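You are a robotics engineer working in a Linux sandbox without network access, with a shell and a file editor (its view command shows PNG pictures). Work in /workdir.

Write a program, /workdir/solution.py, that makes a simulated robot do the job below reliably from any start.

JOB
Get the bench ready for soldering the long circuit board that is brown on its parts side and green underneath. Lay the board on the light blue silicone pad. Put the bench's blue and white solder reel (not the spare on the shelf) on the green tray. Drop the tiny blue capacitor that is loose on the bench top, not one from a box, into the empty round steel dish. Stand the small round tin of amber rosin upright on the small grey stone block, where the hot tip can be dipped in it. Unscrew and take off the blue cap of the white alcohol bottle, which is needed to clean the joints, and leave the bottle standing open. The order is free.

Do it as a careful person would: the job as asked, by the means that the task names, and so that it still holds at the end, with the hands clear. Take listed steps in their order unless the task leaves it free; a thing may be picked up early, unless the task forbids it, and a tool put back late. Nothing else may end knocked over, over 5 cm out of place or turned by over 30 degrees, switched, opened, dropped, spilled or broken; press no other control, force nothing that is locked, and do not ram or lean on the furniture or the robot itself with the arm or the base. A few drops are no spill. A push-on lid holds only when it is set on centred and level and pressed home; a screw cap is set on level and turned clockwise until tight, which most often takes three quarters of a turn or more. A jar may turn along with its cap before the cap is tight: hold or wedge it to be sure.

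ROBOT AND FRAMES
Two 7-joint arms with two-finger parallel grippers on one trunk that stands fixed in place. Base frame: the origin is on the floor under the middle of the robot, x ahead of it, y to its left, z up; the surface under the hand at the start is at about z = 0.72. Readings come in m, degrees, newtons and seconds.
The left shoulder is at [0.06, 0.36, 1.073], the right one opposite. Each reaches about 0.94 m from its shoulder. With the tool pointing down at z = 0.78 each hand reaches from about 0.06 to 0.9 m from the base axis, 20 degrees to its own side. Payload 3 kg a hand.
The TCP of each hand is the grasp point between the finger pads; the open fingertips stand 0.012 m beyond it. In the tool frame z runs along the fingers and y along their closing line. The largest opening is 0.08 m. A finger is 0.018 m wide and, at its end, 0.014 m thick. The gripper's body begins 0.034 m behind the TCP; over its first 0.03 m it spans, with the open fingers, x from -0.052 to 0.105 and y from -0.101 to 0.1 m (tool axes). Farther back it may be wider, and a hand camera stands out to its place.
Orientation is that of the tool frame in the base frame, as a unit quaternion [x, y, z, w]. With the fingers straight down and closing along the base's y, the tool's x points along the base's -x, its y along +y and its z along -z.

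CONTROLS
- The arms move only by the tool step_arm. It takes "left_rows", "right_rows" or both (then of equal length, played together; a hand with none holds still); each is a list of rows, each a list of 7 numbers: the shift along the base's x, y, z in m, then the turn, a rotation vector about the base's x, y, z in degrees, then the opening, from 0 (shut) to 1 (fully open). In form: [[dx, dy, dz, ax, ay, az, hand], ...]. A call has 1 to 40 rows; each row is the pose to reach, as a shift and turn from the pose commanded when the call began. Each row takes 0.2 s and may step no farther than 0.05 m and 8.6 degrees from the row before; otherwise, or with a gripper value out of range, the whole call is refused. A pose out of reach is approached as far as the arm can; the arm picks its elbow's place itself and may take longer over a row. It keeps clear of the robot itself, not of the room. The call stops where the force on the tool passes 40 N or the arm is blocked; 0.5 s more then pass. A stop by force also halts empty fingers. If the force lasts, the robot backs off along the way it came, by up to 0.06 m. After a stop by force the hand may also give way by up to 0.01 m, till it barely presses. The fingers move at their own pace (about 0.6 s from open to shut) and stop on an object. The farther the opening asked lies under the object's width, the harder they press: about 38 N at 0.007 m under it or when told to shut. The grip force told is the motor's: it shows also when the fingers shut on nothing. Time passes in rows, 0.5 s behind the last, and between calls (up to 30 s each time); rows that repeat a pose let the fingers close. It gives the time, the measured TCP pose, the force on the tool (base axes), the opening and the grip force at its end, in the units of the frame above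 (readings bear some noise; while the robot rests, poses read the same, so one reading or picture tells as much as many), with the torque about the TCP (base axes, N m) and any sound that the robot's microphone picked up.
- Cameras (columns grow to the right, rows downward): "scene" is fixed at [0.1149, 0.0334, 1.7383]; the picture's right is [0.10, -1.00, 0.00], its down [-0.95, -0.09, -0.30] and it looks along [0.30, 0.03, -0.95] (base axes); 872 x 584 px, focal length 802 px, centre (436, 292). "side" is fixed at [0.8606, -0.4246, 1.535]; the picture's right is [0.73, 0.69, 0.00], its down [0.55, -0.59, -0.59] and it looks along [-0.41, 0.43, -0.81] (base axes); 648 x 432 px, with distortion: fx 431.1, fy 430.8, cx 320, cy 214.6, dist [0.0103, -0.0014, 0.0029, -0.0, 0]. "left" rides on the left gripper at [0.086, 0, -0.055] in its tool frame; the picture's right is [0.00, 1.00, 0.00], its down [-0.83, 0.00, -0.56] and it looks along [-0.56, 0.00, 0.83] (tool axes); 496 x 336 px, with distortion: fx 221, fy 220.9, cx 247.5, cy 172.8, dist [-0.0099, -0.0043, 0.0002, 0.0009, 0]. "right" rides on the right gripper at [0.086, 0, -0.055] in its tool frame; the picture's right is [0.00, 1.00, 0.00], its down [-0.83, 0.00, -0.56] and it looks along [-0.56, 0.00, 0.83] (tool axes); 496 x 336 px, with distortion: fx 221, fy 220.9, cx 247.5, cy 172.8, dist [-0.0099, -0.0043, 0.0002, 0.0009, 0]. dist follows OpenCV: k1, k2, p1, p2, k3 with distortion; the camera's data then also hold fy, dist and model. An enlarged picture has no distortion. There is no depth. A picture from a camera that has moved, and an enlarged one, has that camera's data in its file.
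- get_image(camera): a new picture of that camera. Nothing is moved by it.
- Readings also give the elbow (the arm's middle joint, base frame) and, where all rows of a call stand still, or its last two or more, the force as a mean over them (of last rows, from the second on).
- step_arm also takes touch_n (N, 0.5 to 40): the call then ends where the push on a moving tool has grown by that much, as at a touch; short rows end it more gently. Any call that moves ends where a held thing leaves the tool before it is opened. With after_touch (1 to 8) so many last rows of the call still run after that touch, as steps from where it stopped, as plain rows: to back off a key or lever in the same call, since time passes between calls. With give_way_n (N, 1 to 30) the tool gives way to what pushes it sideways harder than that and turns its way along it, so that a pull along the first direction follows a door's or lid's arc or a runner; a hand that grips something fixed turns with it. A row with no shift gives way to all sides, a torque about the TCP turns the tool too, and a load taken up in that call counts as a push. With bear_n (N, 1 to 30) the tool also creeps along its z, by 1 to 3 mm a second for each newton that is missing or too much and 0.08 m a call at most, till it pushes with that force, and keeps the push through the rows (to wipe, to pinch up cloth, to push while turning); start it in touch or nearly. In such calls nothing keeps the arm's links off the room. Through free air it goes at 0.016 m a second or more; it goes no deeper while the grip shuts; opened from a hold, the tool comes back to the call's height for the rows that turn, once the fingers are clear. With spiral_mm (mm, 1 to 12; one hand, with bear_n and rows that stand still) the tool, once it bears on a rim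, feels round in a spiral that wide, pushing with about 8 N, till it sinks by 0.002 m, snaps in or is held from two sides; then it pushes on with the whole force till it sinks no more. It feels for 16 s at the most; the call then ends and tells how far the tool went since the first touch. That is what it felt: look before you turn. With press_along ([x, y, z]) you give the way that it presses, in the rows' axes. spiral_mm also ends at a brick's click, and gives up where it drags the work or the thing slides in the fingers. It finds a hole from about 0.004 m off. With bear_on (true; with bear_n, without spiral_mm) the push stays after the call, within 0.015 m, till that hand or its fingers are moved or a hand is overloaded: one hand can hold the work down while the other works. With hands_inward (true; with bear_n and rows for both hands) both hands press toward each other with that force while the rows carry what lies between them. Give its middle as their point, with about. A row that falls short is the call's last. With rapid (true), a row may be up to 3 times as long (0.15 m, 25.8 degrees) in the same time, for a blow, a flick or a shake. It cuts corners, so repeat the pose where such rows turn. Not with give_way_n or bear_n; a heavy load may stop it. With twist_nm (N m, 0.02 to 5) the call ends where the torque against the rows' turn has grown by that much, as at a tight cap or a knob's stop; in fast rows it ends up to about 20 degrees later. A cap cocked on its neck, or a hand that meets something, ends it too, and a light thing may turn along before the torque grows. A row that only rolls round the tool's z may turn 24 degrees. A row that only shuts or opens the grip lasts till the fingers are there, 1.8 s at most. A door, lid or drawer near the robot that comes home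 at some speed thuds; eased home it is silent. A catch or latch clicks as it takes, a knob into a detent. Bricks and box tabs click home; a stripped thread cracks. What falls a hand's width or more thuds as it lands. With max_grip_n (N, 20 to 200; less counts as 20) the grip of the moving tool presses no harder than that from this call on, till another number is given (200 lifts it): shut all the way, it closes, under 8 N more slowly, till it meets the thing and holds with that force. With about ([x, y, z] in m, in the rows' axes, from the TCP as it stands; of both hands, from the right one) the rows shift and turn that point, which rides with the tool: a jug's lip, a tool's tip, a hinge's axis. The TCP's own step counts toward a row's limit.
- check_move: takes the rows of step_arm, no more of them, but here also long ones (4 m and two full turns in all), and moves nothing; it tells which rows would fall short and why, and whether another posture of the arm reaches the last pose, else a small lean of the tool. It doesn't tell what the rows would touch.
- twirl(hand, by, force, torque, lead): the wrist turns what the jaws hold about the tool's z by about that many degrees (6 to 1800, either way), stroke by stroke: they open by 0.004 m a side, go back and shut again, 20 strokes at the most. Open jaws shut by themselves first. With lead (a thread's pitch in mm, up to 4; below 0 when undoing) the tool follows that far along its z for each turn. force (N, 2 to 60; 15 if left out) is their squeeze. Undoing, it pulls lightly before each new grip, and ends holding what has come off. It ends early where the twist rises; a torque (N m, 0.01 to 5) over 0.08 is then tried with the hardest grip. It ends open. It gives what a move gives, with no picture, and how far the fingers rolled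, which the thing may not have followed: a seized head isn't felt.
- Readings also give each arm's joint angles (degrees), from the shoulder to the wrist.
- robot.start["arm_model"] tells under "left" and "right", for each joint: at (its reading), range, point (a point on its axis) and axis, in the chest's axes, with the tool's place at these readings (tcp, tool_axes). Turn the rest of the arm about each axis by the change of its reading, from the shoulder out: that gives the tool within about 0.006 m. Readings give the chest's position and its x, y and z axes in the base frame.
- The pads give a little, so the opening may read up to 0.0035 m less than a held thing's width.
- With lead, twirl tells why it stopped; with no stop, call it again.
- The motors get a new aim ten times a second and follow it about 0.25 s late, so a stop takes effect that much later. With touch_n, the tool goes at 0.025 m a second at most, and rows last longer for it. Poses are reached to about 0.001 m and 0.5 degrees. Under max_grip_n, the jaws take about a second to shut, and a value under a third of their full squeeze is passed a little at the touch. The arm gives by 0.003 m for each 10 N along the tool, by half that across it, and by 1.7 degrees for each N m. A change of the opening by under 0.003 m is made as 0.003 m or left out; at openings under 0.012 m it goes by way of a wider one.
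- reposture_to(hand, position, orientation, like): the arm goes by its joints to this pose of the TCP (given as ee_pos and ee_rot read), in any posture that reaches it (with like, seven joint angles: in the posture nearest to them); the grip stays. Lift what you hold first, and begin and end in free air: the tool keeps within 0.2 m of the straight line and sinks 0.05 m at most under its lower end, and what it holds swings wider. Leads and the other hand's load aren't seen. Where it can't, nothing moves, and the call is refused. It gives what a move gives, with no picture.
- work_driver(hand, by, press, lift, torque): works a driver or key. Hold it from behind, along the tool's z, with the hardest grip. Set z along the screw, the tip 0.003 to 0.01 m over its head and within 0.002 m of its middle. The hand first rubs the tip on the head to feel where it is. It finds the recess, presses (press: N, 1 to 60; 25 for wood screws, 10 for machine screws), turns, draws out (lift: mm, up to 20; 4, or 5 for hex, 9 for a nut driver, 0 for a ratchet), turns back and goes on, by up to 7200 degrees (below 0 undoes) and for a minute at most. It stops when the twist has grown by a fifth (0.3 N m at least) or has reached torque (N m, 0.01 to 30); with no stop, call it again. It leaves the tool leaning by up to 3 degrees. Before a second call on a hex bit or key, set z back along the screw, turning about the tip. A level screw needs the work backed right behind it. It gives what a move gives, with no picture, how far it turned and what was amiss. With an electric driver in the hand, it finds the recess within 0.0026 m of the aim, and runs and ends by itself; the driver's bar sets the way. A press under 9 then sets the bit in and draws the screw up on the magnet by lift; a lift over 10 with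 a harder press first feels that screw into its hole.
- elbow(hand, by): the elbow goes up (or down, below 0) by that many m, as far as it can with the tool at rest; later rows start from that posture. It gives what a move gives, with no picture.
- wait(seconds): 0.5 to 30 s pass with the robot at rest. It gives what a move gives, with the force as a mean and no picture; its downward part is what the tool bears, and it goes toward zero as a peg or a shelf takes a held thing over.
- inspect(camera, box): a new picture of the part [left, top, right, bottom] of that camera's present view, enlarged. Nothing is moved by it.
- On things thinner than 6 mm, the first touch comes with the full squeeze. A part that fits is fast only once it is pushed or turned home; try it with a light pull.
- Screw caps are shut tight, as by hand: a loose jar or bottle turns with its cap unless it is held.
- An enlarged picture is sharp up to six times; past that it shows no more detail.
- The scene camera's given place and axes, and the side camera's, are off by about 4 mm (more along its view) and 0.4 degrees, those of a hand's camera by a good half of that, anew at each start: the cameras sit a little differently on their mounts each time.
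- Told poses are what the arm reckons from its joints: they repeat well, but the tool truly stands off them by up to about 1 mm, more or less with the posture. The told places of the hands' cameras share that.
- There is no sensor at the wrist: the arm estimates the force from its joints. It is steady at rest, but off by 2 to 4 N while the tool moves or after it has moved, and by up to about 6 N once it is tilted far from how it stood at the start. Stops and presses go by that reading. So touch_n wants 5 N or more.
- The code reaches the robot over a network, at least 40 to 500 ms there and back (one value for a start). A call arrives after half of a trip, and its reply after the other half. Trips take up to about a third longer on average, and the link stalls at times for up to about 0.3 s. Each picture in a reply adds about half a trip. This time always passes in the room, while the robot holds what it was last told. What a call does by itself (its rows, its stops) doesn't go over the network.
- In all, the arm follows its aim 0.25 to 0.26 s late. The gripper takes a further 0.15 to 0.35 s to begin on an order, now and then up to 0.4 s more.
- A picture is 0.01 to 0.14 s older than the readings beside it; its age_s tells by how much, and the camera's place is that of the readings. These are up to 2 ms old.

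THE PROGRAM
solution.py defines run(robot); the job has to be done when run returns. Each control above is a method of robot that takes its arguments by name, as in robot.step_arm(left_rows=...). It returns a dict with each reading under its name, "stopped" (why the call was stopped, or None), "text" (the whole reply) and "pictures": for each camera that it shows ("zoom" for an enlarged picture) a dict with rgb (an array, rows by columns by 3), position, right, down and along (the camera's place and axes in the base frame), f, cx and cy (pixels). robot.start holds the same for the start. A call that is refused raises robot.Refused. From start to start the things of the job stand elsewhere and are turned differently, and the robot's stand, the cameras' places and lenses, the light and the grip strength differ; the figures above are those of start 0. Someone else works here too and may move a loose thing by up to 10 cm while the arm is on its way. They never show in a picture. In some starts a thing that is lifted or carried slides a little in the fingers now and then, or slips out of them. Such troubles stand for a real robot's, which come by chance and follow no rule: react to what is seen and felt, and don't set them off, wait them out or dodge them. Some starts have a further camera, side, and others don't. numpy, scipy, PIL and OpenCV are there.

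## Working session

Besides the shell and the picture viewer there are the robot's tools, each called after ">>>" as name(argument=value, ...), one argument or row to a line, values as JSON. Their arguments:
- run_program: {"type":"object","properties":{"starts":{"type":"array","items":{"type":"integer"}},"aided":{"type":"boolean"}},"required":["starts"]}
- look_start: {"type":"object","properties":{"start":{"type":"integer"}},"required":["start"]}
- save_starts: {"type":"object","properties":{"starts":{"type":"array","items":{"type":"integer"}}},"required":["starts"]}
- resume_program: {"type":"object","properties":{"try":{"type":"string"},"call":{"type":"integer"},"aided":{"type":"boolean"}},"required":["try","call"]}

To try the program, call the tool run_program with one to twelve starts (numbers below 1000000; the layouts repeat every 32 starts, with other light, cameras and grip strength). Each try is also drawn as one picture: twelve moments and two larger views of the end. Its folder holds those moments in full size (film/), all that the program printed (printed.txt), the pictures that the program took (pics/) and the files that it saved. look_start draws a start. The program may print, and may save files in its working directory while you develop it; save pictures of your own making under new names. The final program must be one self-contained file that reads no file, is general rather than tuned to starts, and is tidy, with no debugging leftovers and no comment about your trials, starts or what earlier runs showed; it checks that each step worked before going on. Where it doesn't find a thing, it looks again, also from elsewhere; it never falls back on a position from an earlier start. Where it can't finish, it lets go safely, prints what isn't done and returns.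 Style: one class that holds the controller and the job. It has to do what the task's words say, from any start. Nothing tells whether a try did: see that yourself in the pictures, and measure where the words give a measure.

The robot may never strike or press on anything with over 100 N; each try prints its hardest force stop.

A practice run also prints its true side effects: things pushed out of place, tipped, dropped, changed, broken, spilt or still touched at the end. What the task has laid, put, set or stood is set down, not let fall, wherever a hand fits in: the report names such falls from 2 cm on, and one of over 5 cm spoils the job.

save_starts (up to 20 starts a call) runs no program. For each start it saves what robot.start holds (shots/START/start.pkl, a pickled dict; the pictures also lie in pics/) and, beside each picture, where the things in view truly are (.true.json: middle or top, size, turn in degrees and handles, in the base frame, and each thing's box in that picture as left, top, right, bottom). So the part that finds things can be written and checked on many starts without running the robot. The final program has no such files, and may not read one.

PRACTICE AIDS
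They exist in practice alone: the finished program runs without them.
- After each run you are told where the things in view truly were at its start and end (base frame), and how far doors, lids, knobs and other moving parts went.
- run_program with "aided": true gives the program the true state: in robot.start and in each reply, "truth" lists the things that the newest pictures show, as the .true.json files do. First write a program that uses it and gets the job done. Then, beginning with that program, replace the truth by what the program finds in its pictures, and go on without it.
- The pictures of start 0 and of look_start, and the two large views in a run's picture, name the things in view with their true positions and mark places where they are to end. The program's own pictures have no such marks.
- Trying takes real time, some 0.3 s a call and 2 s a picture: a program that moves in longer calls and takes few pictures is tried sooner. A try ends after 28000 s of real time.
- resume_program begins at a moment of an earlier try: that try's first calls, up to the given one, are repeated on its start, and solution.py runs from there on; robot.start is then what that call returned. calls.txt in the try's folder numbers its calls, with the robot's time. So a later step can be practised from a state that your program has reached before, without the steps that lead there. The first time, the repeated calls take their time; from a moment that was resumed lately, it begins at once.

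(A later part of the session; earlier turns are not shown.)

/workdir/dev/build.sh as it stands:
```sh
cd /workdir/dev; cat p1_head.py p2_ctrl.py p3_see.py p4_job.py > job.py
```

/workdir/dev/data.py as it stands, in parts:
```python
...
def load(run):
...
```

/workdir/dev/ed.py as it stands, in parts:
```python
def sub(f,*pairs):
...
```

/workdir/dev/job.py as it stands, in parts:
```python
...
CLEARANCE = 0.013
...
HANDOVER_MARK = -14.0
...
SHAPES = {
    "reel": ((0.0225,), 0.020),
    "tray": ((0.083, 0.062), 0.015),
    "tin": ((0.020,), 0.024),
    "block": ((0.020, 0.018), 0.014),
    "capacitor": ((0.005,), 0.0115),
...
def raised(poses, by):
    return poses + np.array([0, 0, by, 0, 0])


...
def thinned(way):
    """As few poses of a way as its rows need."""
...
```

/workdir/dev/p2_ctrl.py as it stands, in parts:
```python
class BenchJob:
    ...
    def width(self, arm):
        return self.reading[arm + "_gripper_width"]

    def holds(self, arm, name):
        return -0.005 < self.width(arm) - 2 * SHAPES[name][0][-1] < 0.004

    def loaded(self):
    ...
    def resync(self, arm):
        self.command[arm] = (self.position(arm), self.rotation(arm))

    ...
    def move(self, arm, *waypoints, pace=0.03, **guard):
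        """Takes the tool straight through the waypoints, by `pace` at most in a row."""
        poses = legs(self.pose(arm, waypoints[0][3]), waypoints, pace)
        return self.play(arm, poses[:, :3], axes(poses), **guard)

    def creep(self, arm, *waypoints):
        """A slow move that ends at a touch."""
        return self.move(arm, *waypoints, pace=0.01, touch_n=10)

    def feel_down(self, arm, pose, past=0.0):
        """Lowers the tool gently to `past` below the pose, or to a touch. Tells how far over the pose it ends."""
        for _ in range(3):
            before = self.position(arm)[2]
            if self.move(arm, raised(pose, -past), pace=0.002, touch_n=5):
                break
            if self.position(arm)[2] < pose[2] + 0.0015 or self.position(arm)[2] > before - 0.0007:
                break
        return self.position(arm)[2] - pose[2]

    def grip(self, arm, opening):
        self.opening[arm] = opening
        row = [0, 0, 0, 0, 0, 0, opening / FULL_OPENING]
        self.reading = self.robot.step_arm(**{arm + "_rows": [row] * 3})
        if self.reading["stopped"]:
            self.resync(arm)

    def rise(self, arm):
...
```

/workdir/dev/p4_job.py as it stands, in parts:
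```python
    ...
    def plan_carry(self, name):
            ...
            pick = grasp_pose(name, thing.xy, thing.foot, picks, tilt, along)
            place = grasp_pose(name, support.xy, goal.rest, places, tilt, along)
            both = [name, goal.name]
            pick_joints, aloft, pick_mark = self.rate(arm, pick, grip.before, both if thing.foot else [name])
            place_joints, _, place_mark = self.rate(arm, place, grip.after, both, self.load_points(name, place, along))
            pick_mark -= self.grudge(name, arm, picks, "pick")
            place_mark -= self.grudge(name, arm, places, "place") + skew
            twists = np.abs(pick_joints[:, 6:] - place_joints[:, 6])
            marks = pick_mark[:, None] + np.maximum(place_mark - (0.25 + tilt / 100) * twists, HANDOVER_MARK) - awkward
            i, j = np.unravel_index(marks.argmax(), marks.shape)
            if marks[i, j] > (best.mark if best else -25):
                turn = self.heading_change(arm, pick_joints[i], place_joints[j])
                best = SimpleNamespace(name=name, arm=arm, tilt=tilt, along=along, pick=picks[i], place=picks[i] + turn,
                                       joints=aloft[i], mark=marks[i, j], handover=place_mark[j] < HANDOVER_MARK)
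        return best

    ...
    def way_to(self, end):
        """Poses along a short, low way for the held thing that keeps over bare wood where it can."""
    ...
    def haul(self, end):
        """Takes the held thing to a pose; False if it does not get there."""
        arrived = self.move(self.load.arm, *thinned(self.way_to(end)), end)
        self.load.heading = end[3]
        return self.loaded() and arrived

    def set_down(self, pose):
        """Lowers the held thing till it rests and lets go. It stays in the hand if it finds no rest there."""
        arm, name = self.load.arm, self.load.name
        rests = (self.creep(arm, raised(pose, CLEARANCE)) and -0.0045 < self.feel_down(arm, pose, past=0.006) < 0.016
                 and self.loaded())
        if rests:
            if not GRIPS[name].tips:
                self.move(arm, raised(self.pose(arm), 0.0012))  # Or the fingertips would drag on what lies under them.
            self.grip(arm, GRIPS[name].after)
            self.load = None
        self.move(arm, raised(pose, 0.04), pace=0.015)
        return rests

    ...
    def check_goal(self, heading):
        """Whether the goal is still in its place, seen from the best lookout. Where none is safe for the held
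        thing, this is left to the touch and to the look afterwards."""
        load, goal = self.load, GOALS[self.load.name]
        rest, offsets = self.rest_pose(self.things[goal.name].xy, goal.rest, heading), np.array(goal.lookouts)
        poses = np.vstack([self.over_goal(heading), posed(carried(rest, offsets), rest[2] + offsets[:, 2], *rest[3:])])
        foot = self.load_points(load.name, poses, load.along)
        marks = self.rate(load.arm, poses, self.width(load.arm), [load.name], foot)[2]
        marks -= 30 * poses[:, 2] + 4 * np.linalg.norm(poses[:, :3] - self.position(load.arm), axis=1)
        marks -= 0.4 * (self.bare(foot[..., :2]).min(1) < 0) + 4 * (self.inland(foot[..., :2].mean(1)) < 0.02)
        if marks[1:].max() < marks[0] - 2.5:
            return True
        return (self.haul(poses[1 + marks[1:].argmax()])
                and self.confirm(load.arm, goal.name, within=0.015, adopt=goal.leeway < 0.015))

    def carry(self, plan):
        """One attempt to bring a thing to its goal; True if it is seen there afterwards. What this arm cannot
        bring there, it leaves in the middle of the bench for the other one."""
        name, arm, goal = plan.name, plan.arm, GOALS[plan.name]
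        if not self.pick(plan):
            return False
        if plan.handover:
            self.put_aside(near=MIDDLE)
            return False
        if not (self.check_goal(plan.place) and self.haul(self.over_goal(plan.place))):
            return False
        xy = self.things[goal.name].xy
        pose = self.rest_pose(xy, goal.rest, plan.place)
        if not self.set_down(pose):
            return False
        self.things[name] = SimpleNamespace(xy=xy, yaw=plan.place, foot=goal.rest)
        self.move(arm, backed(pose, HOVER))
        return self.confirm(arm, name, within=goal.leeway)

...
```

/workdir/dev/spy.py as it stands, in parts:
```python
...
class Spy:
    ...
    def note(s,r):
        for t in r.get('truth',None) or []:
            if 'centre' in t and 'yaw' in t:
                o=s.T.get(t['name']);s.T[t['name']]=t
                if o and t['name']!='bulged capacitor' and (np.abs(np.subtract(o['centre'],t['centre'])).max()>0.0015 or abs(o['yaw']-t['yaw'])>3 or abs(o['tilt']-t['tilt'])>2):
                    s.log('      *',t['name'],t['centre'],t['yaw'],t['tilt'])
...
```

View /workdir/view/a.png

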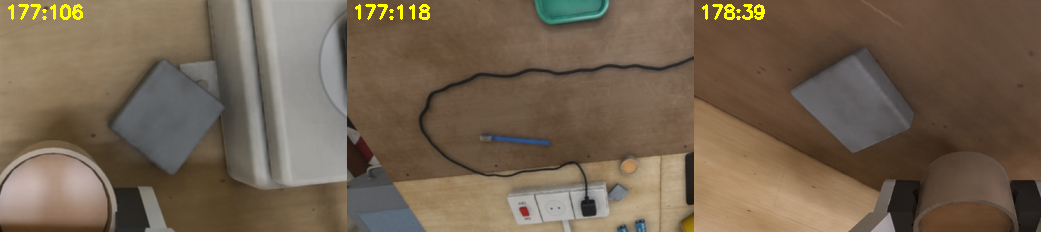

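```bash
cd /workdir/dev; grep "PLAN tin" ../runs/021_start177/log.txt; python - <<'E'
from ed import sub
sub('p2_ctrl.py',
('''        return -0.005 < self.width(arm) - 2 * SHAPES[name][0][-1] < 0.004
''','''        return -0.005 < self.width(arm) - 2 * SHAPES[name][0][-1] < 0.004 and self.reading[arm + "_finger_force"] > 8
'''),
('''        self.reading = self.robot.step_arm(**{arm + "_rows": [row] * 3})
        if self.reading["stopped"]:
            self.resync(arm)
''','''        for _ in range(3):
            self.reading = self.robot.step_arm(**{arm + "_rows": [row] * 3})
            if not self.reading["stopped"]:
                break
            self.resync(arm)
'''))
sub('p4_job.py',
('''            marks = pick_mark[:, None] + np.maximum(place_mark - (0.25 + tilt / 100) * twists, HANDOVER_MARK) - awkward
''','''            twists *= 0.25 + twists * tilt / 150
            marks = pick_mark[:, None] + np.maximum(place_mark - twists, HANDOVER_MARK) - awkward
'''),
('''        """Takes the held thing to a pose; False if it does not get there."""
        arrived = self.move(self.load.arm, *thinned(self.way_to(end)), end)
''','''        """Takes the held thing to a pose, the last bit slowly if room is short; False if it does not get there."""
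        arm, way = self.load.arm, thinned(self.way_to(end))
        arrived = self.move(arm, *way) and (way[-1][2] < end[2] + 0.002 or self.creep(arm, end))
'''),
('''    def set_down(self, pose):
        """Lowers the held thing till it rests and lets go. It stays in the hand if it finds no rest there."""
        arm, name = self.load.arm, self.load.name
        rests = (self.creep(arm, raised(pose, CLEARANCE)) and -0.0045 < self.feel_down(arm, pose, past=0.006) < 0.016
''','''    def set_down(self, pose, deepest):
        """Lowers the held thing till it rests and lets go. It stays in the hand if it meets something well over
        the pose, or sinks farther under it than `deepest`."""
        arm, name = self.load.arm, self.load.name
        rests = (self.creep(arm, raised(pose, CLEARANCE)) and -deepest < self.feel_down(arm, pose, past=0.006) < 0.016
'''),
('if not self.set_down(pose):','if not self.set_down(pose, deepest=0.008):'),
('                    self.set_down(pose)\n','                    self.set_down(pose, deepest=0.0045)\n'),
('within=0.015, adopt=goal.leeway < 0.015))','within=min(goal.leeway, 0.015), adopt=False))'))
sub('spy.py',("t['name']!='bulged capacitor'","t['name'] not in('bulged capacitor','small capacitor','film capacitor')"))
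E
sh build.sh; python -c "import job"; ./use aided
```

```text
## PLAN tin r t35 a0.00 -165>-179 m-9.3
## PLAN tin r t42 a0.00 165>165 m-10.1
```

>>> run_program(
  starts=[192,193,194,195,196,199,200,201,203,205,209,216],
  aided=true,
)

```text
start 192: the program ran to its end; ended at 330 s after 200 calls; force stops 0; side effects: none; picture: runs/022_start192/film.png
truly, at the start (base frame, m): green control board middle [0.382, 0.1, 0.728], turned 72.0 degrees; blue silicone heat pad middle [0.454, -0.119, 0.724], turned 45.0 degrees; solder reel middle [0.542, -0.064, 0.73], turned -92.0 degrees; green tray top [0.478, -0.275, 0.722], turned 6.0 degrees; new blue capacitor middle [0.509, 0.138, 0.726], turned 145.0 degrees; steel dish middle [0.435, 0.375, 0.736], turned -1.0 degrees; rosin tin middle [0.557, 0.128, 0.732], turned -54.0 degrees; grey abrasive block middle [0.73, -0.205, 0.727], turned 145.0 degrees; alcohol bottle middle [0.502, 0.013, 0.781], turned 179.0 degrees; alcohol bottle cap middle [0.502, 0.013, 0.838], turned 179.0 degrees; green tray middle [0.478, -0.275, 0.727], turned 6.0 degrees; soldering gun cord middle [0.709, -0.291, 0.725]; gun trigger middle [0.701, 0.225, 0.746], slid to -0.0 (shut 0.0, open 0.005); soldering gun middle [0.713, 0.214, 0.746], turned 84.0 degrees; red test probe middle [0.647, 0.319, 0.725], turned -93.0 degrees; black test probe middle [0.627, 0.337, 0.725], turned -100.0 degrees
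truly, at the end (base frame, m): green control board middle [0.456, -0.119, 0.736], turned 134.0 degrees; blue silicone heat pad middle [0.454, -0.119, 0.724], turned 45.0 degrees; solder reel middle [0.474, -0.285, 0.732], turned -121.0 degrees; green tray top [0.478, -0.275, 0.722], turned 6.0 degrees; new blue capacitor middle [0.436, 0.375, 0.73], turned 176.0 degrees; steel dish middle [0.436, 0.375, 0.736], turned -1.0 degrees; rosin tin middle [0.732, -0.206, 0.746], turned -84.0 degrees; grey abrasive block middle [0.73, -0.205, 0.727], turned 145.0 degrees; alcohol bottle middle [0.502, 0.012, 0.781], turned 178.0 degrees
truly, parts that move: gun trigger slides from 0 (shut) to 5 (open) mm: -0 at the start, -0 to -0 on the way, -0 at the end; right crocodile clip turns from 0 (shut) to 24 (open) degrees: -0 at the start, -0 to -0 on the way, -0 at the end; right clip arm turns from 0 (shut) to 60 (open) degrees: -0 at the start, -0 to -0 on the way, -0 at the end; long-nose pliers handle turns from 0 (shut) to 38 (open) degrees: -0 at the start, -0 to -0 on the way, -0 at the end; red socket switch turns from -12 (shut) to 12 (open) degrees: 12 at the start, 12 to 12 on the way, 12 at the end
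26 survey
199 survey
The bench is ready.
cap ([0.573, -0.117, 0.727], 0) real 442

start 193: the program ran to its end; ended at 370 s after 197 calls; force stops 0; side effects: none; picture: runs/022_start193/film.png
truly, at the start (base frame, m): green control board middle [0.411, 0.23, 0.728], turned 26.0 degrees; blue silicone heat pad middle [0.353, -0.049, 0.724], turned 103.0 degrees; solder reel middle [0.452, -0.137, 0.73], turned -178.0 degrees; green tray top [0.428, -0.246, 0.722], turned 2.0 degrees; new blue capacitor middle [0.563, 0.414, 0.726], turned -123.0 degrees; steel dish middle [0.451, 0.391, 0.736], turned 171.0 degrees; rosin tin middle [0.621, -0.033, 0.732], turned 0.0 degrees; grey abrasive block middle [0.746, -0.362, 0.727], turned 169.0 degrees; alcohol bottle middle [0.499, 0.058, 0.781], turned 161.0 degrees; soldering gun cord middle [0.658, -0.276, 0.725]; alcohol bottle cap middle [0.499, 0.058, 0.838], turned 161.0 degrees; green tray middle [0.428, -0.246, 0.727], turned 2.0 degrees; bulged capacitor middle [0.446, 0.241, 0.728], turned 26.0 degrees; gun trigger middle [0.68, 0.239, 0.746], slid to -0.0 (shut 0.0, open 0.005); black test probe middle [0.613, 0.356, 0.725], turned -104.0 degrees; red test probe middle [0.632, 0.337, 0.725], turned -97.0 degrees
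truly, at the end (base frame, m): green control board middle [0.351, -0.048, 0.736], turned 12.0 degrees; blue silicone heat pad middle [0.353, -0.049, 0.724], turned 103.0 degrees; solder reel middle [0.418, -0.24, 0.732], turned 156.0 degrees; green tray top [0.428, -0.246, 0.722], turned 2.0 degrees; new blue capacitor middle [0.452, 0.39, 0.73], turned -124.0 degrees; steel dish middle [0.451, 0.391, 0.736], turned 171.0 degrees; rosin tin middle [0.746, -0.363, 0.746], turned -29.0 degrees; grey abrasive block middle [0.746, -0.362, 0.727], turned 169.0 degrees; alcohol bottle middle [0.5, 0.057, 0.781], turned 160.0 degrees
truly, parts that move: gun trigger slides from 0 (shut) to 5 (open) mm: -0 at the start, -0 to -0 on the way, -0 at the end; right crocodile clip turns from 0 (shut) to 24 (open) degrees: -0 at the start, -0 to -0 on the way, -0 at the end; right clip arm turns from 0 (shut) to 60 (open) degrees: -0 at the start, -0 to -0 on the way, -0 at the end; tweezers leg turns from 0 (shut) to 3 (open) degrees: -0 at the start, -0 to -0 on the way, -0 at the end; red socket switch turns from -12 (shut) to 12 (open) degrees: 12 at the start, 12 to 12 on the way, 12 at the end
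26 survey
196 survey
The bench is ready.
cap ([0.522, 0.134, 0.727], 0) real 472

start 194: the program ran to its end; ended at 330 s after 196 calls; force stops 0; side effects: none; picture: runs/022_start194/film.png
truly, at the start (base frame, m): green control board middle [0.417, 0.162, 0.728], turned -170.0 degrees; blue silicone heat pad middle [0.415, 0.03, 0.724], turned -106.0 degrees; solder reel middle [0.542, -0.067, 0.73], turned 170.0 degrees; green tray top [0.482, -0.245, 0.722], turned 2.0 degrees; new blue capacitor middle [0.37, 0.272, 0.726], turned 19.0 degrees; steel dish middle [0.487, 0.365, 0.736], turned -52.0 degrees; rosin tin middle [0.555, -0.138, 0.732], turned 178.0 degrees; grey abrasive block middle [0.671, -0.194, 0.727], turned 38.0 degrees; alcohol bottle middle [0.454, -0.114, 0.781], turned -1.0 degrees; alcohol bottle cap middle [0.454, -0.114, 0.838], turned -1.0 degrees; gun trigger middle [0.735, 0.241, 0.746], slid to -0.0 (shut 0.0, open 0.005); green tray middle [0.482, -0.245, 0.727], turned 2.0 degrees; soldering gun middle [0.746, 0.23, 0.746], turned 81.0 degrees; red test probe middle [0.686, 0.338, 0.725], turned -97.0 degrees; black test probe middle [0.668, 0.358, 0.725], turned -104.0 degrees; soldering gun cord middle [0.712, -0.275, 0.725]
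truly, at the end (base frame, m): green control board middle [0.413, 0.03, 0.736], turned 165.0 degrees; blue silicone heat pad middle [0.415, 0.03, 0.724], turned -106.0 degrees; solder reel middle [0.476, -0.238, 0.732], turned 132.0 degrees; green tray top [0.482, -0.245, 0.722], turned 2.0 degrees; new blue capacitor middle [0.487, 0.364, 0.73], turned 4.0 degrees; steel dish middle [0.488, 0.365, 0.736], turned -52.0 degrees; rosin tin middle [0.673, -0.192, 0.746], turned 163.0 degrees; grey abrasive block middle [0.671, -0.193, 0.727], turned 38.0 degrees; alcohol bottle middle [0.453, -0.113, 0.781], turned 6.0 degrees
truly, parts that move: gun trigger slides from 0 (shut) to 5 (open) mm: -0 at the start, -0 to -0 on the way, -0 at the end; tweezers leg turns from 0 (shut) to 3 (open) degrees: -0 at the start, -0 to -0 on the way, -0 at the end; right crocodile clip turns from 0 (shut) to 24 (open) degrees: -0 at the start, -0 to -0 on the way, -0 at the end; red socket switch turns from -12 (shut) to 12 (open) degrees: 12 at the start, 12 to 12 on the way, 12 at the end
26 survey
195 survey
The bench is ready.
cap ([0.521, -0.379, 0.727], 0) real 468

start 195: the program ran to its end; ended at 400 s after 232 calls; force stops 0; side effects: none; picture: runs/022_start195/film.png
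truly, at the start (base frame, m): green control board middle [0.496, 0.125, 0.728], turned -107.0 degrees; blue silicone heat pad middle [0.403, -0.067, 0.724], turned -122.0 degrees; solder reel middle [0.584, -0.062, 0.73], turned -120.0 degrees; green tray top [0.498, -0.199, 0.722], turned 6.0 degrees; new blue capacitor middle [0.641, 0.495, 0.726], turned -113.0 degrees; steel dish middle [0.425, 0.44, 0.736], turned 118.0 degrees; rosin tin middle [0.776, 0.024, 0.732], turned -3.0 degrees; grey abrasive block middle [0.622, -0.249, 0.727], turned 93.0 degrees; alcohol bottle middle [0.37, 0.228, 0.781], turned 151.0 degrees; alcohol bottle cap middle [0.37, 0.228, 0.838], turned 151.0 degrees; green tray middle [0.498, -0.199, 0.727], turned 6.0 degrees; soldering gun cord middle [0.73, -0.213, 0.725]; gun trigger middle [0.716, 0.303, 0.746], slid to -0.0 (shut 0.0, open 0.005); black test probe middle [0.641, 0.415, 0.725], turned -100.0 degrees; red test probe middle [0.661, 0.397, 0.725], turned -93.0 degrees; bulged capacitor middle [0.48, 0.092, 0.728], turned -107.0 degrees
truly, at the end (base frame, m): green control board middle [0.402, -0.066, 0.736], turned 163.0 degrees; blue silicone heat pad middle [0.403, -0.067, 0.724], turned -122.0 degrees; solder reel middle [0.491, -0.207, 0.732], turned -137.0 degrees; green tray top [0.498, -0.199, 0.722], turned 6.0 degrees; new blue capacitor middle [0.424, 0.439, 0.73], turned -143.0 degrees; steel dish middle [0.425, 0.44, 0.736], turned 118.0 degrees; rosin tin middle [0.621, -0.249, 0.746], turned -26.0 degrees; grey abrasive block middle [0.622, -0.249, 0.727], turned 93.0 degrees; alcohol bottle middle [0.37, 0.228, 0.781], turned 150.0 degrees
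truly, parts that move: gun trigger slides from 0 (shut) to 5 (open) mm: -0 at the start, -0 to -0 on the way, -0 at the end; tweezers leg turns from 0 (shut) to 3 (open) degrees: -0 at the start, -0 to -0 on the way, -0 at the end; red socket switch turns from -12 (shut) to 12 (open) degrees: 12 at the start, 12 to 12 on the way, 12 at the end
26 survey
85 FAILED tin r t15 a0.00 -180>-180 m-1.3
112 survey
231 survey
The bench is ready.
cap ([0.464, 0.277, 0.727], 0) real 517

start 196: the program ran to its end; ended at 406 s after 205 calls; force stops 1, the hardest at 49 N; side effects: none; picture: runs/022_start196/film.png
truly, at the start (base frame, m): green control board middle [0.341, 0.11, 0.728], turned -154.0 degrees; blue silicone heat pad middle [0.354, -0.164, 0.724], turned -150.0 degrees; solder reel middle [0.458, -0.195, 0.73], turned 74.0 degrees; green tray top [0.406, -0.32, 0.722], turned 2.0 degrees; new blue capacitor middle [0.389, 0.304, 0.726], turned -3.0 degrees; steel dish middle [0.319, 0.278, 0.736], turned -85.0 degrees; rosin tin middle [0.689, -0.026, 0.732], turned 95.0 degrees; grey abrasive block middle [0.79, -0.29, 0.727], turned -111.0 degrees; alcohol bottle middle [0.475, -0.105, 0.781], turned -122.0 degrees; alcohol bottle cap middle [0.475, -0.105, 0.838], turned -122.0 degrees; green tray middle [0.406, -0.32, 0.727], turned 2.0 degrees; soldering gun cord middle [0.636, -0.35, 0.725]; gun trigger middle [0.659, 0.166, 0.746], slid to -0.0 (shut 0.0, open 0.005); soldering gun middle [0.67, 0.154, 0.746], turned 80.0 degrees; red test probe middle [0.611, 0.263, 0.725], turned -97.0 degrees; black test probe middle [0.592, 0.282, 0.725], turned -104.0 degrees
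truly, at the end (base frame, m): green control board middle [0.353, -0.163, 0.736], turned 150.0 degrees; blue silicone heat pad middle [0.354, -0.164, 0.724], turned -150.0 degrees; solder reel middle [0.406, -0.308, 0.732], turned 94.0 degrees; green tray top [0.406, -0.32, 0.722], turned 2.0 degrees; new blue capacitor middle [0.32, 0.277, 0.73], turned -3.0 degrees; steel dish middle [0.319, 0.279, 0.736], turned -85.0 degrees; rosin tin middle [0.788, -0.29, 0.746], turned 50.0 degrees; grey abrasive block middle [0.79, -0.289, 0.727], turned -111.0 degrees; alcohol bottle middle [0.472, -0.102, 0.781], turned -121.0 degrees
truly, parts that move: gun trigger slides from 0 (shut) to 5 (open) mm: -0 at the start, -0 to -0 on the way, -0 at the end; right crocodile clip turns from 0 (shut) to 24 (open) degrees: -0 at the start, -0 to -0 on the way, -0 at the end; right clip arm turns from 0 (shut) to 60 (open) degrees: -0 at the start, -0 to -0 on the way, -0 at the end; stand lens turns from 0 (shut) to 70 (open) degrees: 0 at the start, 0 to 0 on the way, 0 at the end; left crocodile clip turns from 0 (shut) to 24 (open) degrees: -0 at the start, -0 to -0 on the way, -0 at the end; tweezers leg turns from 0 (shut) to 3 (open) degrees: -0 at the start, -0 to -0 on the way, -0 at the end; red socket switch turns from -12 (shut) to 12 (open) degrees: 12 at the start, 12 to 12 on the way, 12 at the end
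26 survey
82 sweep left True
204 survey
The bench is ready.
cap ([0.518, -0.203, 0.727], 0) real 522

start 199: the program ran to its end; ended at 339 s after 199 calls; force stops 0; side effects: none; picture: runs/022_start199/film.png
truly, at the start (base frame, m): green control board middle [0.457, 0.102, 0.728], turned -42.0 degrees; blue silicone heat pad middle [0.393, -0.049, 0.724], turned -170.0 degrees; solder reel middle [0.513, -0.224, 0.73], turned 129.0 degrees; green tray top [0.452, -0.341, 0.722], turned -2.0 degrees; new blue capacitor middle [0.619, 0.221, 0.726], turned -44.0 degrees; steel dish middle [0.514, 0.265, 0.736], turned 43.0 degrees; rosin tin middle [0.585, 0.055, 0.732], turned 66.0 degrees; grey abrasive block middle [0.679, -0.362, 0.727], turned -45.0 degrees; alcohol bottle middle [0.523, -0.132, 0.781], turned 146.0 degrees; alcohol bottle cap middle [0.523, -0.132, 0.838], turned 146.0 degrees; green tray middle [0.452, -0.341, 0.727], turned -2.0 degrees; gun trigger middle [0.739, 0.126, 0.746], slid to -0.0 (shut 0.0, open 0.005); red test probe middle [0.697, 0.227, 0.725], turned -101.0 degrees; soldering gun cord middle [0.68, -0.387, 0.725]; black test probe middle [0.68, 0.247, 0.725], turned -108.0 degrees; soldering gun middle [0.749, 0.114, 0.746], turned 77.0 degrees
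truly, at the end (base frame, m): green control board middle [0.394, -0.046, 0.736], turned -80.0 degrees; blue silicone heat pad middle [0.393, -0.05, 0.724], turned -170.0 degrees; solder reel middle [0.447, -0.329, 0.732], turned 121.0 degrees; green tray top [0.452, -0.341, 0.722], turned -2.0 degrees; new blue capacitor middle [0.512, 0.265, 0.73], turned -47.0 degrees; steel dish middle [0.514, 0.265, 0.736], turned 43.0 degrees; rosin tin middle [0.679, -0.359, 0.746], turned 20.0 degrees; grey abrasive block middle [0.679, -0.362, 0.727], turned -45.0 degrees; alcohol bottle middle [0.525, -0.131, 0.781], turned 145.0 degrees
truly, parts that move: gun trigger slides from 0 (shut) to 5 (open) mm: -0 at the start, -0 to -0 on the way, -0 at the end; right crocodile clip turns from 0 (shut) to 24 (open) degrees: -0 at the start, -0 to -0 on the way, -0 at the end; long-nose pliers handle turns from 0 (shut) to 38 (open) degrees: -0 at the start, -0 to -0 on the way, -0 at the end; small pliers handle turns from 0 (shut) to 38 (open) degrees: -0 at the start, -0 to -0 on the way, -0 at the end; tweezers leg turns from 0 (shut) to 3 (open) degrees: -0 at the start, -0 to -0 on the way, -0 at the end
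26 survey
198 survey
The bench is ready.
cap ([0.701, -0.234, 0.727], 0) real 467

start 200: the program ran to its end; ended at 361 s after 203 calls; force stops 0; side effects: none; picture: runs/022_start200/film.png
truly, at the start (base frame, m): green control board middle [0.431, 0.196, 0.728], turned -59.0 degrees; blue silicone heat pad middle [0.422, -0.055, 0.724], turned -101.0 degrees; solder reel middle [0.464, -0.165, 0.73], turned 7.0 degrees; green tray top [0.485, -0.266, 0.722], turned 2.0 degrees; new blue capacitor middle [0.501, 0.379, 0.726], turned 25.0 degrees; steel dish middle [0.421, 0.357, 0.736], turned -133.0 degrees; rosin tin middle [0.582, -0.135, 0.732], turned -67.0 degrees; grey abrasive block middle [0.615, -0.237, 0.727], turned 47.0 degrees; alcohol bottle middle [0.383, 0.049, 0.781], turned -160.0 degrees; alcohol bottle cap middle [0.383, 0.049, 0.838], turned -160.0 degrees; green tray middle [0.485, -0.266, 0.727], turned 2.0 degrees; bulged capacitor middle [0.444, 0.162, 0.728], turned -59.0 degrees; gun trigger middle [0.738, 0.219, 0.746], slid to -0.0 (shut 0.0, open 0.005); black test probe middle [0.672, 0.336, 0.725], turned -104.0 degrees; red test probe middle [0.69, 0.317, 0.725], turned -97.0 degrees; soldering gun middle [0.75, 0.208, 0.746], turned 80.0 degrees
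truly, at the end (base frame, m): green control board middle [0.422, -0.054, 0.736], turned -26.0 degrees; blue silicone heat pad middle [0.422, -0.055, 0.724], turned -101.0 degrees; solder reel middle [0.489, -0.253, 0.732], turned 64.0 degrees; green tray top [0.486, -0.27, 0.722], turned 3.0 degrees; new blue capacitor middle [0.421, 0.356, 0.73], turned -11.0 degrees; steel dish middle [0.421, 0.357, 0.736], turned -133.0 degrees; rosin tin middle [0.614, -0.237, 0.746], turned -83.0 degrees; grey abrasive block middle [0.615, -0.236, 0.727], turned 47.0 degrees; alcohol bottle middle [0.382, 0.049, 0.781], turned -158.0 degrees
truly, parts that move: gun trigger slides from 0 (shut) to 5 (open) mm: -0 at the start, -0 to -0 on the way, -0 at the end; right crocodile clip turns from 0 (shut) to 24 (open) degrees: -0 at the start, -0 to -0 on the way, -0 at the end; long-nose pliers handle turns from 0 (shut) to 38 (open) degrees: -0 at the start, -0 to -0 on the way, -0 at the end; red socket switch turns from -12 (shut) to 12 (open) degrees: 12 at the start, 12 to 12 on the way, 12 at the end
26 survey
202 survey
The bench is ready.
cap ([0.506, 0.022, 0.727], 0) real 489

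start 201: the program ran to its end; ended at 382 s after 198 calls; force stops 0; side effects: none; picture: runs/022_start201/film.png
truly, at the start (base frame, m): green control board middle [0.49, 0.151, 0.728], turned 175.0 degrees; blue silicone heat pad middle [0.568, -0.178, 0.724], turned -164.0 degrees; solder reel middle [0.578, 0.012, 0.73], turned 172.0 degrees; green tray top [0.465, -0.336, 0.722], turned -3.0 degrees; new blue capacitor middle [0.772, 0.266, 0.726], turned -98.0 degrees; steel dish middle [0.538, 0.237, 0.736], turned -14.0 degrees; rosin tin middle [0.826, -0.261, 0.732], turned -41.0 degrees; grey abrasive block middle [0.777, -0.198, 0.727], turned 91.0 degrees; alcohol bottle middle [0.418, 0.017, 0.781], turned -75.0 degrees; alcohol bottle cap middle [0.418, 0.017, 0.838], turned -75.0 degrees; green tray middle [0.465, -0.336, 0.727], turned -3.0 degrees; bulged capacitor middle [0.455, 0.16, 0.728], turned 175.0 degrees; black test probe middle [0.705, 0.247, 0.725], turned -109.0 degrees; red test probe middle [0.722, 0.226, 0.725], turned -102.0 degrees; gun trigger middle [0.761, 0.125, 0.746], slid to -0.0 (shut 0.0, open 0.005); soldering gun cord middle [0.691, -0.387, 0.725]
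truly, at the end (base frame, m): green control board middle [0.569, -0.176, 0.736], turned 105.0 degrees; blue silicone heat pad middle [0.568, -0.178, 0.724], turned -164.0 degrees; solder reel middle [0.463, -0.325, 0.732], turned 105.0 degrees; green tray top [0.465, -0.336, 0.722], turned -3.0 degrees; new blue capacitor middle [0.538, 0.234, 0.73], turned -88.0 degrees; steel dish middle [0.538, 0.237, 0.736], turned -14.0 degrees; rosin tin middle [0.777, -0.198, 0.746], turned -42.0 degrees; grey abrasive block middle [0.777, -0.197, 0.727], turned 92.0 degrees; alcohol bottle middle [0.419, 0.017, 0.781], turned -70.0 degrees
truly, parts that move: gun trigger slides from 0 (shut) to 5 (open) mm: -0 at the start, -0 to -0 on the way, -0 at the end; tweezers leg turns from 0 (shut) to 3 (open) degrees: -0 at the start, -0 to -0 on the way, -0 at the end
26 survey
197 survey
The bench is ready.
cap ([0.519, 0.072, 0.727], 0) real 500

start 203: the program ran to its end; ended at 342 s after 197 calls; force stops 0; side effects: none; picture: runs/022_start203/film.png
truly, at the start (base frame, m): green control board middle [0.425, 0.125, 0.728], turned -62.0 degrees; blue silicone heat pad middle [0.427, -0.118, 0.724], turned 176.0 degrees; solder reel middle [0.531, -0.14, 0.73], turned -15.0 degrees; green tray top [0.474, -0.283, 0.722], turned 7.0 degrees; new blue capacitor middle [0.341, 0.146, 0.726], turned -163.0 degrees; steel dish middle [0.47, 0.291, 0.736], turned -153.0 degrees; rosin tin middle [0.808, -0.226, 0.732], turned -155.0 degrees; grey abrasive block middle [0.912, -0.095, 0.727], turned -7.0 degrees; alcohol bottle middle [0.54, 0.031, 0.781], turned -17.0 degrees; gun trigger middle [0.688, 0.22, 0.746], slid to -0.0 (shut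 0.0, open 0.005); red test probe middle [0.632, 0.314, 0.725], turned -92.0 degrees; green tray middle [0.474, -0.283, 0.727], turned 7.0 degrees; black test probe middle [0.612, 0.332, 0.725], turned -99.0 degrees; soldering gun middle [0.7, 0.21, 0.746], turned 85.0 degrees; soldering gun cord middle [0.705, -0.295, 0.725]; alcohol bottle cap middle [0.54, 0.031, 0.838], turned -17.0 degrees
truly, at the end (base frame, m): green control board middle [0.424, -0.119, 0.736], turned -94.0 degrees; blue silicone heat pad middle [0.427, -0.118, 0.724], turned 176.0 degrees; solder reel middle [0.482, -0.291, 0.732], turned -36.0 degrees; green tray top [0.474, -0.283, 0.722], turned 7.0 degrees; new blue capacitor middle [0.47, 0.293, 0.73], turned -163.0 degrees; steel dish middle [0.47, 0.292, 0.736], turned -153.0 degrees; rosin tin middle [0.913, -0.094, 0.746], turned -125.0 degrees; grey abrasive block middle [0.912, -0.095, 0.727], turned -7.0 degrees; alcohol bottle middle [0.541, 0.031, 0.781], turned -17.0 degrees
truly, parts that move: gun trigger slides from 0 (shut) to 5 (open) mm: -0 at the start, -0 to -0 on the way, -0 at the end; right crocodile clip turns from 0 (shut) to 24 (open) degrees: -0 at the start, -0 to -0 on the way, -0 at the end; right clip arm turns from 0 (shut) to 60 (open) degrees: -0 at the start, -0 to -0 on the way, -0 at the end; long-nose pliers handle turns from 0 (shut) to 38 (open) degrees: -0 at the start, -0 to -0 on the way, -0 at the end; red socket switch turns from -12 (shut) to 12 (open) degrees: 12 at the start, 12 to 12 on the way, 12 at the end; tweezers leg turns from 0 (shut) to 3 (open) degrees: -0 at the start, -0 to -0 on the way, -0 at the end
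26 survey
196 survey
The bench is ready.
cap ([0.537, 0.109, 0.727], 0) real 462

start 205: the program ran to its end; ended at 397 s after 194 calls; force stops 0; side effects: none; picture: runs/022_start205/film.png
truly, at the start (base frame, m): green control board middle [0.513, 0.065, 0.728], turned -48.0 degrees; blue silicone heat pad middle [0.393, -0.147, 0.724], turned 134.0 degrees; solder reel middle [0.515, -0.179, 0.73], turned 29.0 degrees; green tray top [0.426, -0.332, 0.722], turned -6.0 degrees; new blue capacitor middle [0.399, 0.073, 0.726], turned 177.0 degrees; steel dish middle [0.438, 0.333, 0.736], turned -151.0 degrees; rosin tin middle [0.808, -0.203, 0.732], turned 128.0 degrees; grey abrasive block middle [0.697, -0.112, 0.727], turned -34.0 degrees; alcohol bottle middle [0.544, -0.096, 0.781], turned 3.0 degrees; alcohol bottle cap middle [0.544, -0.096, 0.838], turned 3.0 degrees; bulged capacitor middle [0.533, 0.034, 0.728], turned -48.0 degrees; green tray middle [0.426, -0.332, 0.727], turned -6.0 degrees; gun trigger middle [0.747, 0.112, 0.746], slid to -0.0 (shut 0.0, open 0.005); black test probe middle [0.698, 0.237, 0.725], turned -112.0 degrees; red test probe middle [0.714, 0.215, 0.725], turned -105.0 degrees; soldering gun middle [0.757, 0.099, 0.746], turned 72.0 degrees
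truly, at the end (base frame, m): green control board middle [0.395, -0.146, 0.736], turned -135.0 degrees; blue silicone heat pad middle [0.393, -0.147, 0.724], turned 134.0 degrees; solder reel middle [0.431, -0.319, 0.732], turned 61.0 degrees; green tray top [0.426, -0.332, 0.722], turned -6.0 degrees; new blue capacitor middle [0.439, 0.332, 0.73], turned -152.0 degrees; steel dish middle [0.438, 0.333, 0.736], turned -151.0 degrees; rosin tin middle [0.696, -0.111, 0.746], turned 158.0 degrees; grey abrasive block middle [0.697, -0.112, 0.727], turned -34.0 degrees; alcohol bottle middle [0.543, -0.094, 0.781], turned -1.0 degrees
truly, parts that move: gun trigger slides from 0 (shut) to 5 (open) mm: -0 at the start, -0 to -0 on the way, -0 at the end; tweezers leg turns from 0 (shut) to 3 (open) degrees: -0 at the start, -0 to -0 on the way, -0 at the end
26 survey
193 survey
The bench is ready.
cap ([0.565, -0.226, 0.727], 0) real 508

start 209: the program ran to its end; ended at 343 s after 196 calls; force stops 0; side effects: none; picture: runs/022_start209/film.png
truly, at the start (base frame, m): green control board middle [0.336, 0.195, 0.728], turned 88.0 degrees; blue silicone heat pad middle [0.395, -0.047, 0.724], turned -96.0 degrees; solder reel middle [0.425, -0.15, 0.73], turned 62.0 degrees; green tray top [0.48, -0.284, 0.722], turned 6.0 degrees; steel dish middle [0.529, 0.181, 0.736], turned -173.0 degrees; rosin tin middle [0.83, -0.084, 0.732], turned 7.0 degrees; grey abrasive block middle [0.921, -0.191, 0.727], turned 52.0 degrees; alcohol bottle middle [0.555, -0.033, 0.781], turned 167.0 degrees; soldering gun cord middle [0.711, -0.298, 0.725]; black test probe middle [0.623, 0.33, 0.725], turned -100.0 degrees; red test probe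 middle [0.643, 0.312, 0.725], turned -93.0 degrees; gun trigger middle [0.698, 0.218, 0.746], slid to -0.0 (shut 0.0, open 0.005); green tray middle [0.48, -0.284, 0.727], turned 6.0 degrees; soldering gun middle [0.71, 0.208, 0.746], turned 85.0 degrees; alcohol bottle cap middle [0.555, -0.033, 0.838], turned 167.0 degrees; cleaning brush middle [0.781, -0.426, 0.727], turned -96.0 degrees
truly, at the end (base frame, m): green control board middle [0.394, -0.047, 0.736], turned -5.0 degrees; blue silicone heat pad middle [0.395, -0.047, 0.724], turned -96.0 degrees; solder reel middle [0.486, -0.273, 0.732], turned 56.0 degrees; green tray top [0.48, -0.284, 0.722], turned 6.0 degrees; steel dish middle [0.529, 0.181, 0.736], turned -173.0 degrees; rosin tin middle [0.918, -0.189, 0.746], turned -10.0 degrees; grey abrasive block middle [0.921, -0.191, 0.727], turned 52.0 degrees; alcohol bottle middle [0.556, -0.032, 0.781], turned 168.0 degrees
truly, parts that move: gun trigger slides from 0 (shut) to 5 (open) mm: -0 at the start, -0 to -0 on the way, -0 at the end; long-nose pliers handle turns from 0 (shut) to 38 (open) degrees: -0 at the start, -0 to -0 on the way, -0 at the end; right crocodile clip turns from 0 (shut) to 24 (open) degrees: -0 at the start, -0 to -0 on the way, -0 at the end; right clip arm turns from 0 (shut) to 60 (open) degrees: -0 at the start, -0 to -0 on the way, -0 at the end; tweezers leg turns from 0 (shut) to 3 (open) degrees: -0 at the start, -0 to -0 on the way, -0 at the end; red socket switch turns from -12 (shut) to 12 (open) degrees: 12 at the start, 12 to 12 on the way, 12 at the end
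26 survey
195 survey
The bench is ready.
cap ([0.505, 0.045, 0.727], 0) real 462

start 216: the program ran to its end; ended at 413 s after 195 calls; force stops 0; side effects: none; picture: runs/022_start216/film.png
truly, at the start (base frame, m): green control board middle [0.458, 0.317, 0.728], turned 168.0 degrees; blue silicone heat pad middle [0.482, -0.056, 0.724], turned 154.0 degrees; solder reel middle [0.451, -0.161, 0.73], turned 19.0 degrees; green tray top [0.467, -0.287, 0.722], turned -2.0 degrees; new blue capacitor middle [0.573, 0.434, 0.726], turned -66.0 degrees; steel dish middle [0.413, 0.199, 0.736], turned -36.0 degrees; rosin tin middle [0.582, 0.113, 0.732], turned 143.0 degrees; grey abrasive block middle [0.902, -0.186, 0.727], turned 75.0 degrees; alcohol bottle middle [0.576, -0.034, 0.781], turned -157.0 degrees; alcohol bottle cap middle [0.576, -0.034, 0.838], turned -157.0 degrees; soldering gun cord middle [0.694, -0.335, 0.725]; green tray middle [0.467, -0.287, 0.727], turned -2.0 degrees; black test probe middle [0.699, 0.299, 0.725], turned -108.0 degrees; red test probe middle [0.716, 0.278, 0.725], turned -101.0 degrees; gun trigger middle [0.757, 0.177, 0.746], slid to -0.0 (shut 0.0, open 0.005); cleaning brush middle [0.744, -0.472, 0.727], turned -104.0 degrees
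truly, at the end (base frame, m): green control board middle [0.482, -0.054, 0.736], turned 65.0 degrees; blue silicone heat pad middle [0.482, -0.056, 0.724], turned 154.0 degrees; solder reel middle [0.475, -0.277, 0.732], turned 52.0 degrees; green tray top [0.467, -0.287, 0.722], turned -2.0 degrees; new blue capacitor middle [0.412, 0.199, 0.73], turned -97.0 degrees; steel dish middle [0.413, 0.198, 0.736], turned -36.0 degrees; rosin tin middle [0.903, -0.185, 0.746], turned 132.0 degrees; grey abrasive block middle [0.902, -0.186, 0.727], turned 75.0 degrees; alcohol bottle middle [0.576, -0.034, 0.781], turned -157.0 degrees
truly, parts that move: gun trigger slides from 0 (shut) to 5 (open) mm: -0 at the start, -0 to -0 on the way, -0 at the end; right crocodile clip turns from 0 (shut) to 24 (open) degrees: -0 at the start, -0 to -0 on the way, -0 at the end; tweezers leg turns from 0 (shut) to 3 (open) degrees: -0 at the start, -0 to -0 on the way, -0 at the end
26 survey
194 survey
The bench is ready.
cap ([0.525, 0.068, 0.727], 0) real 530
```

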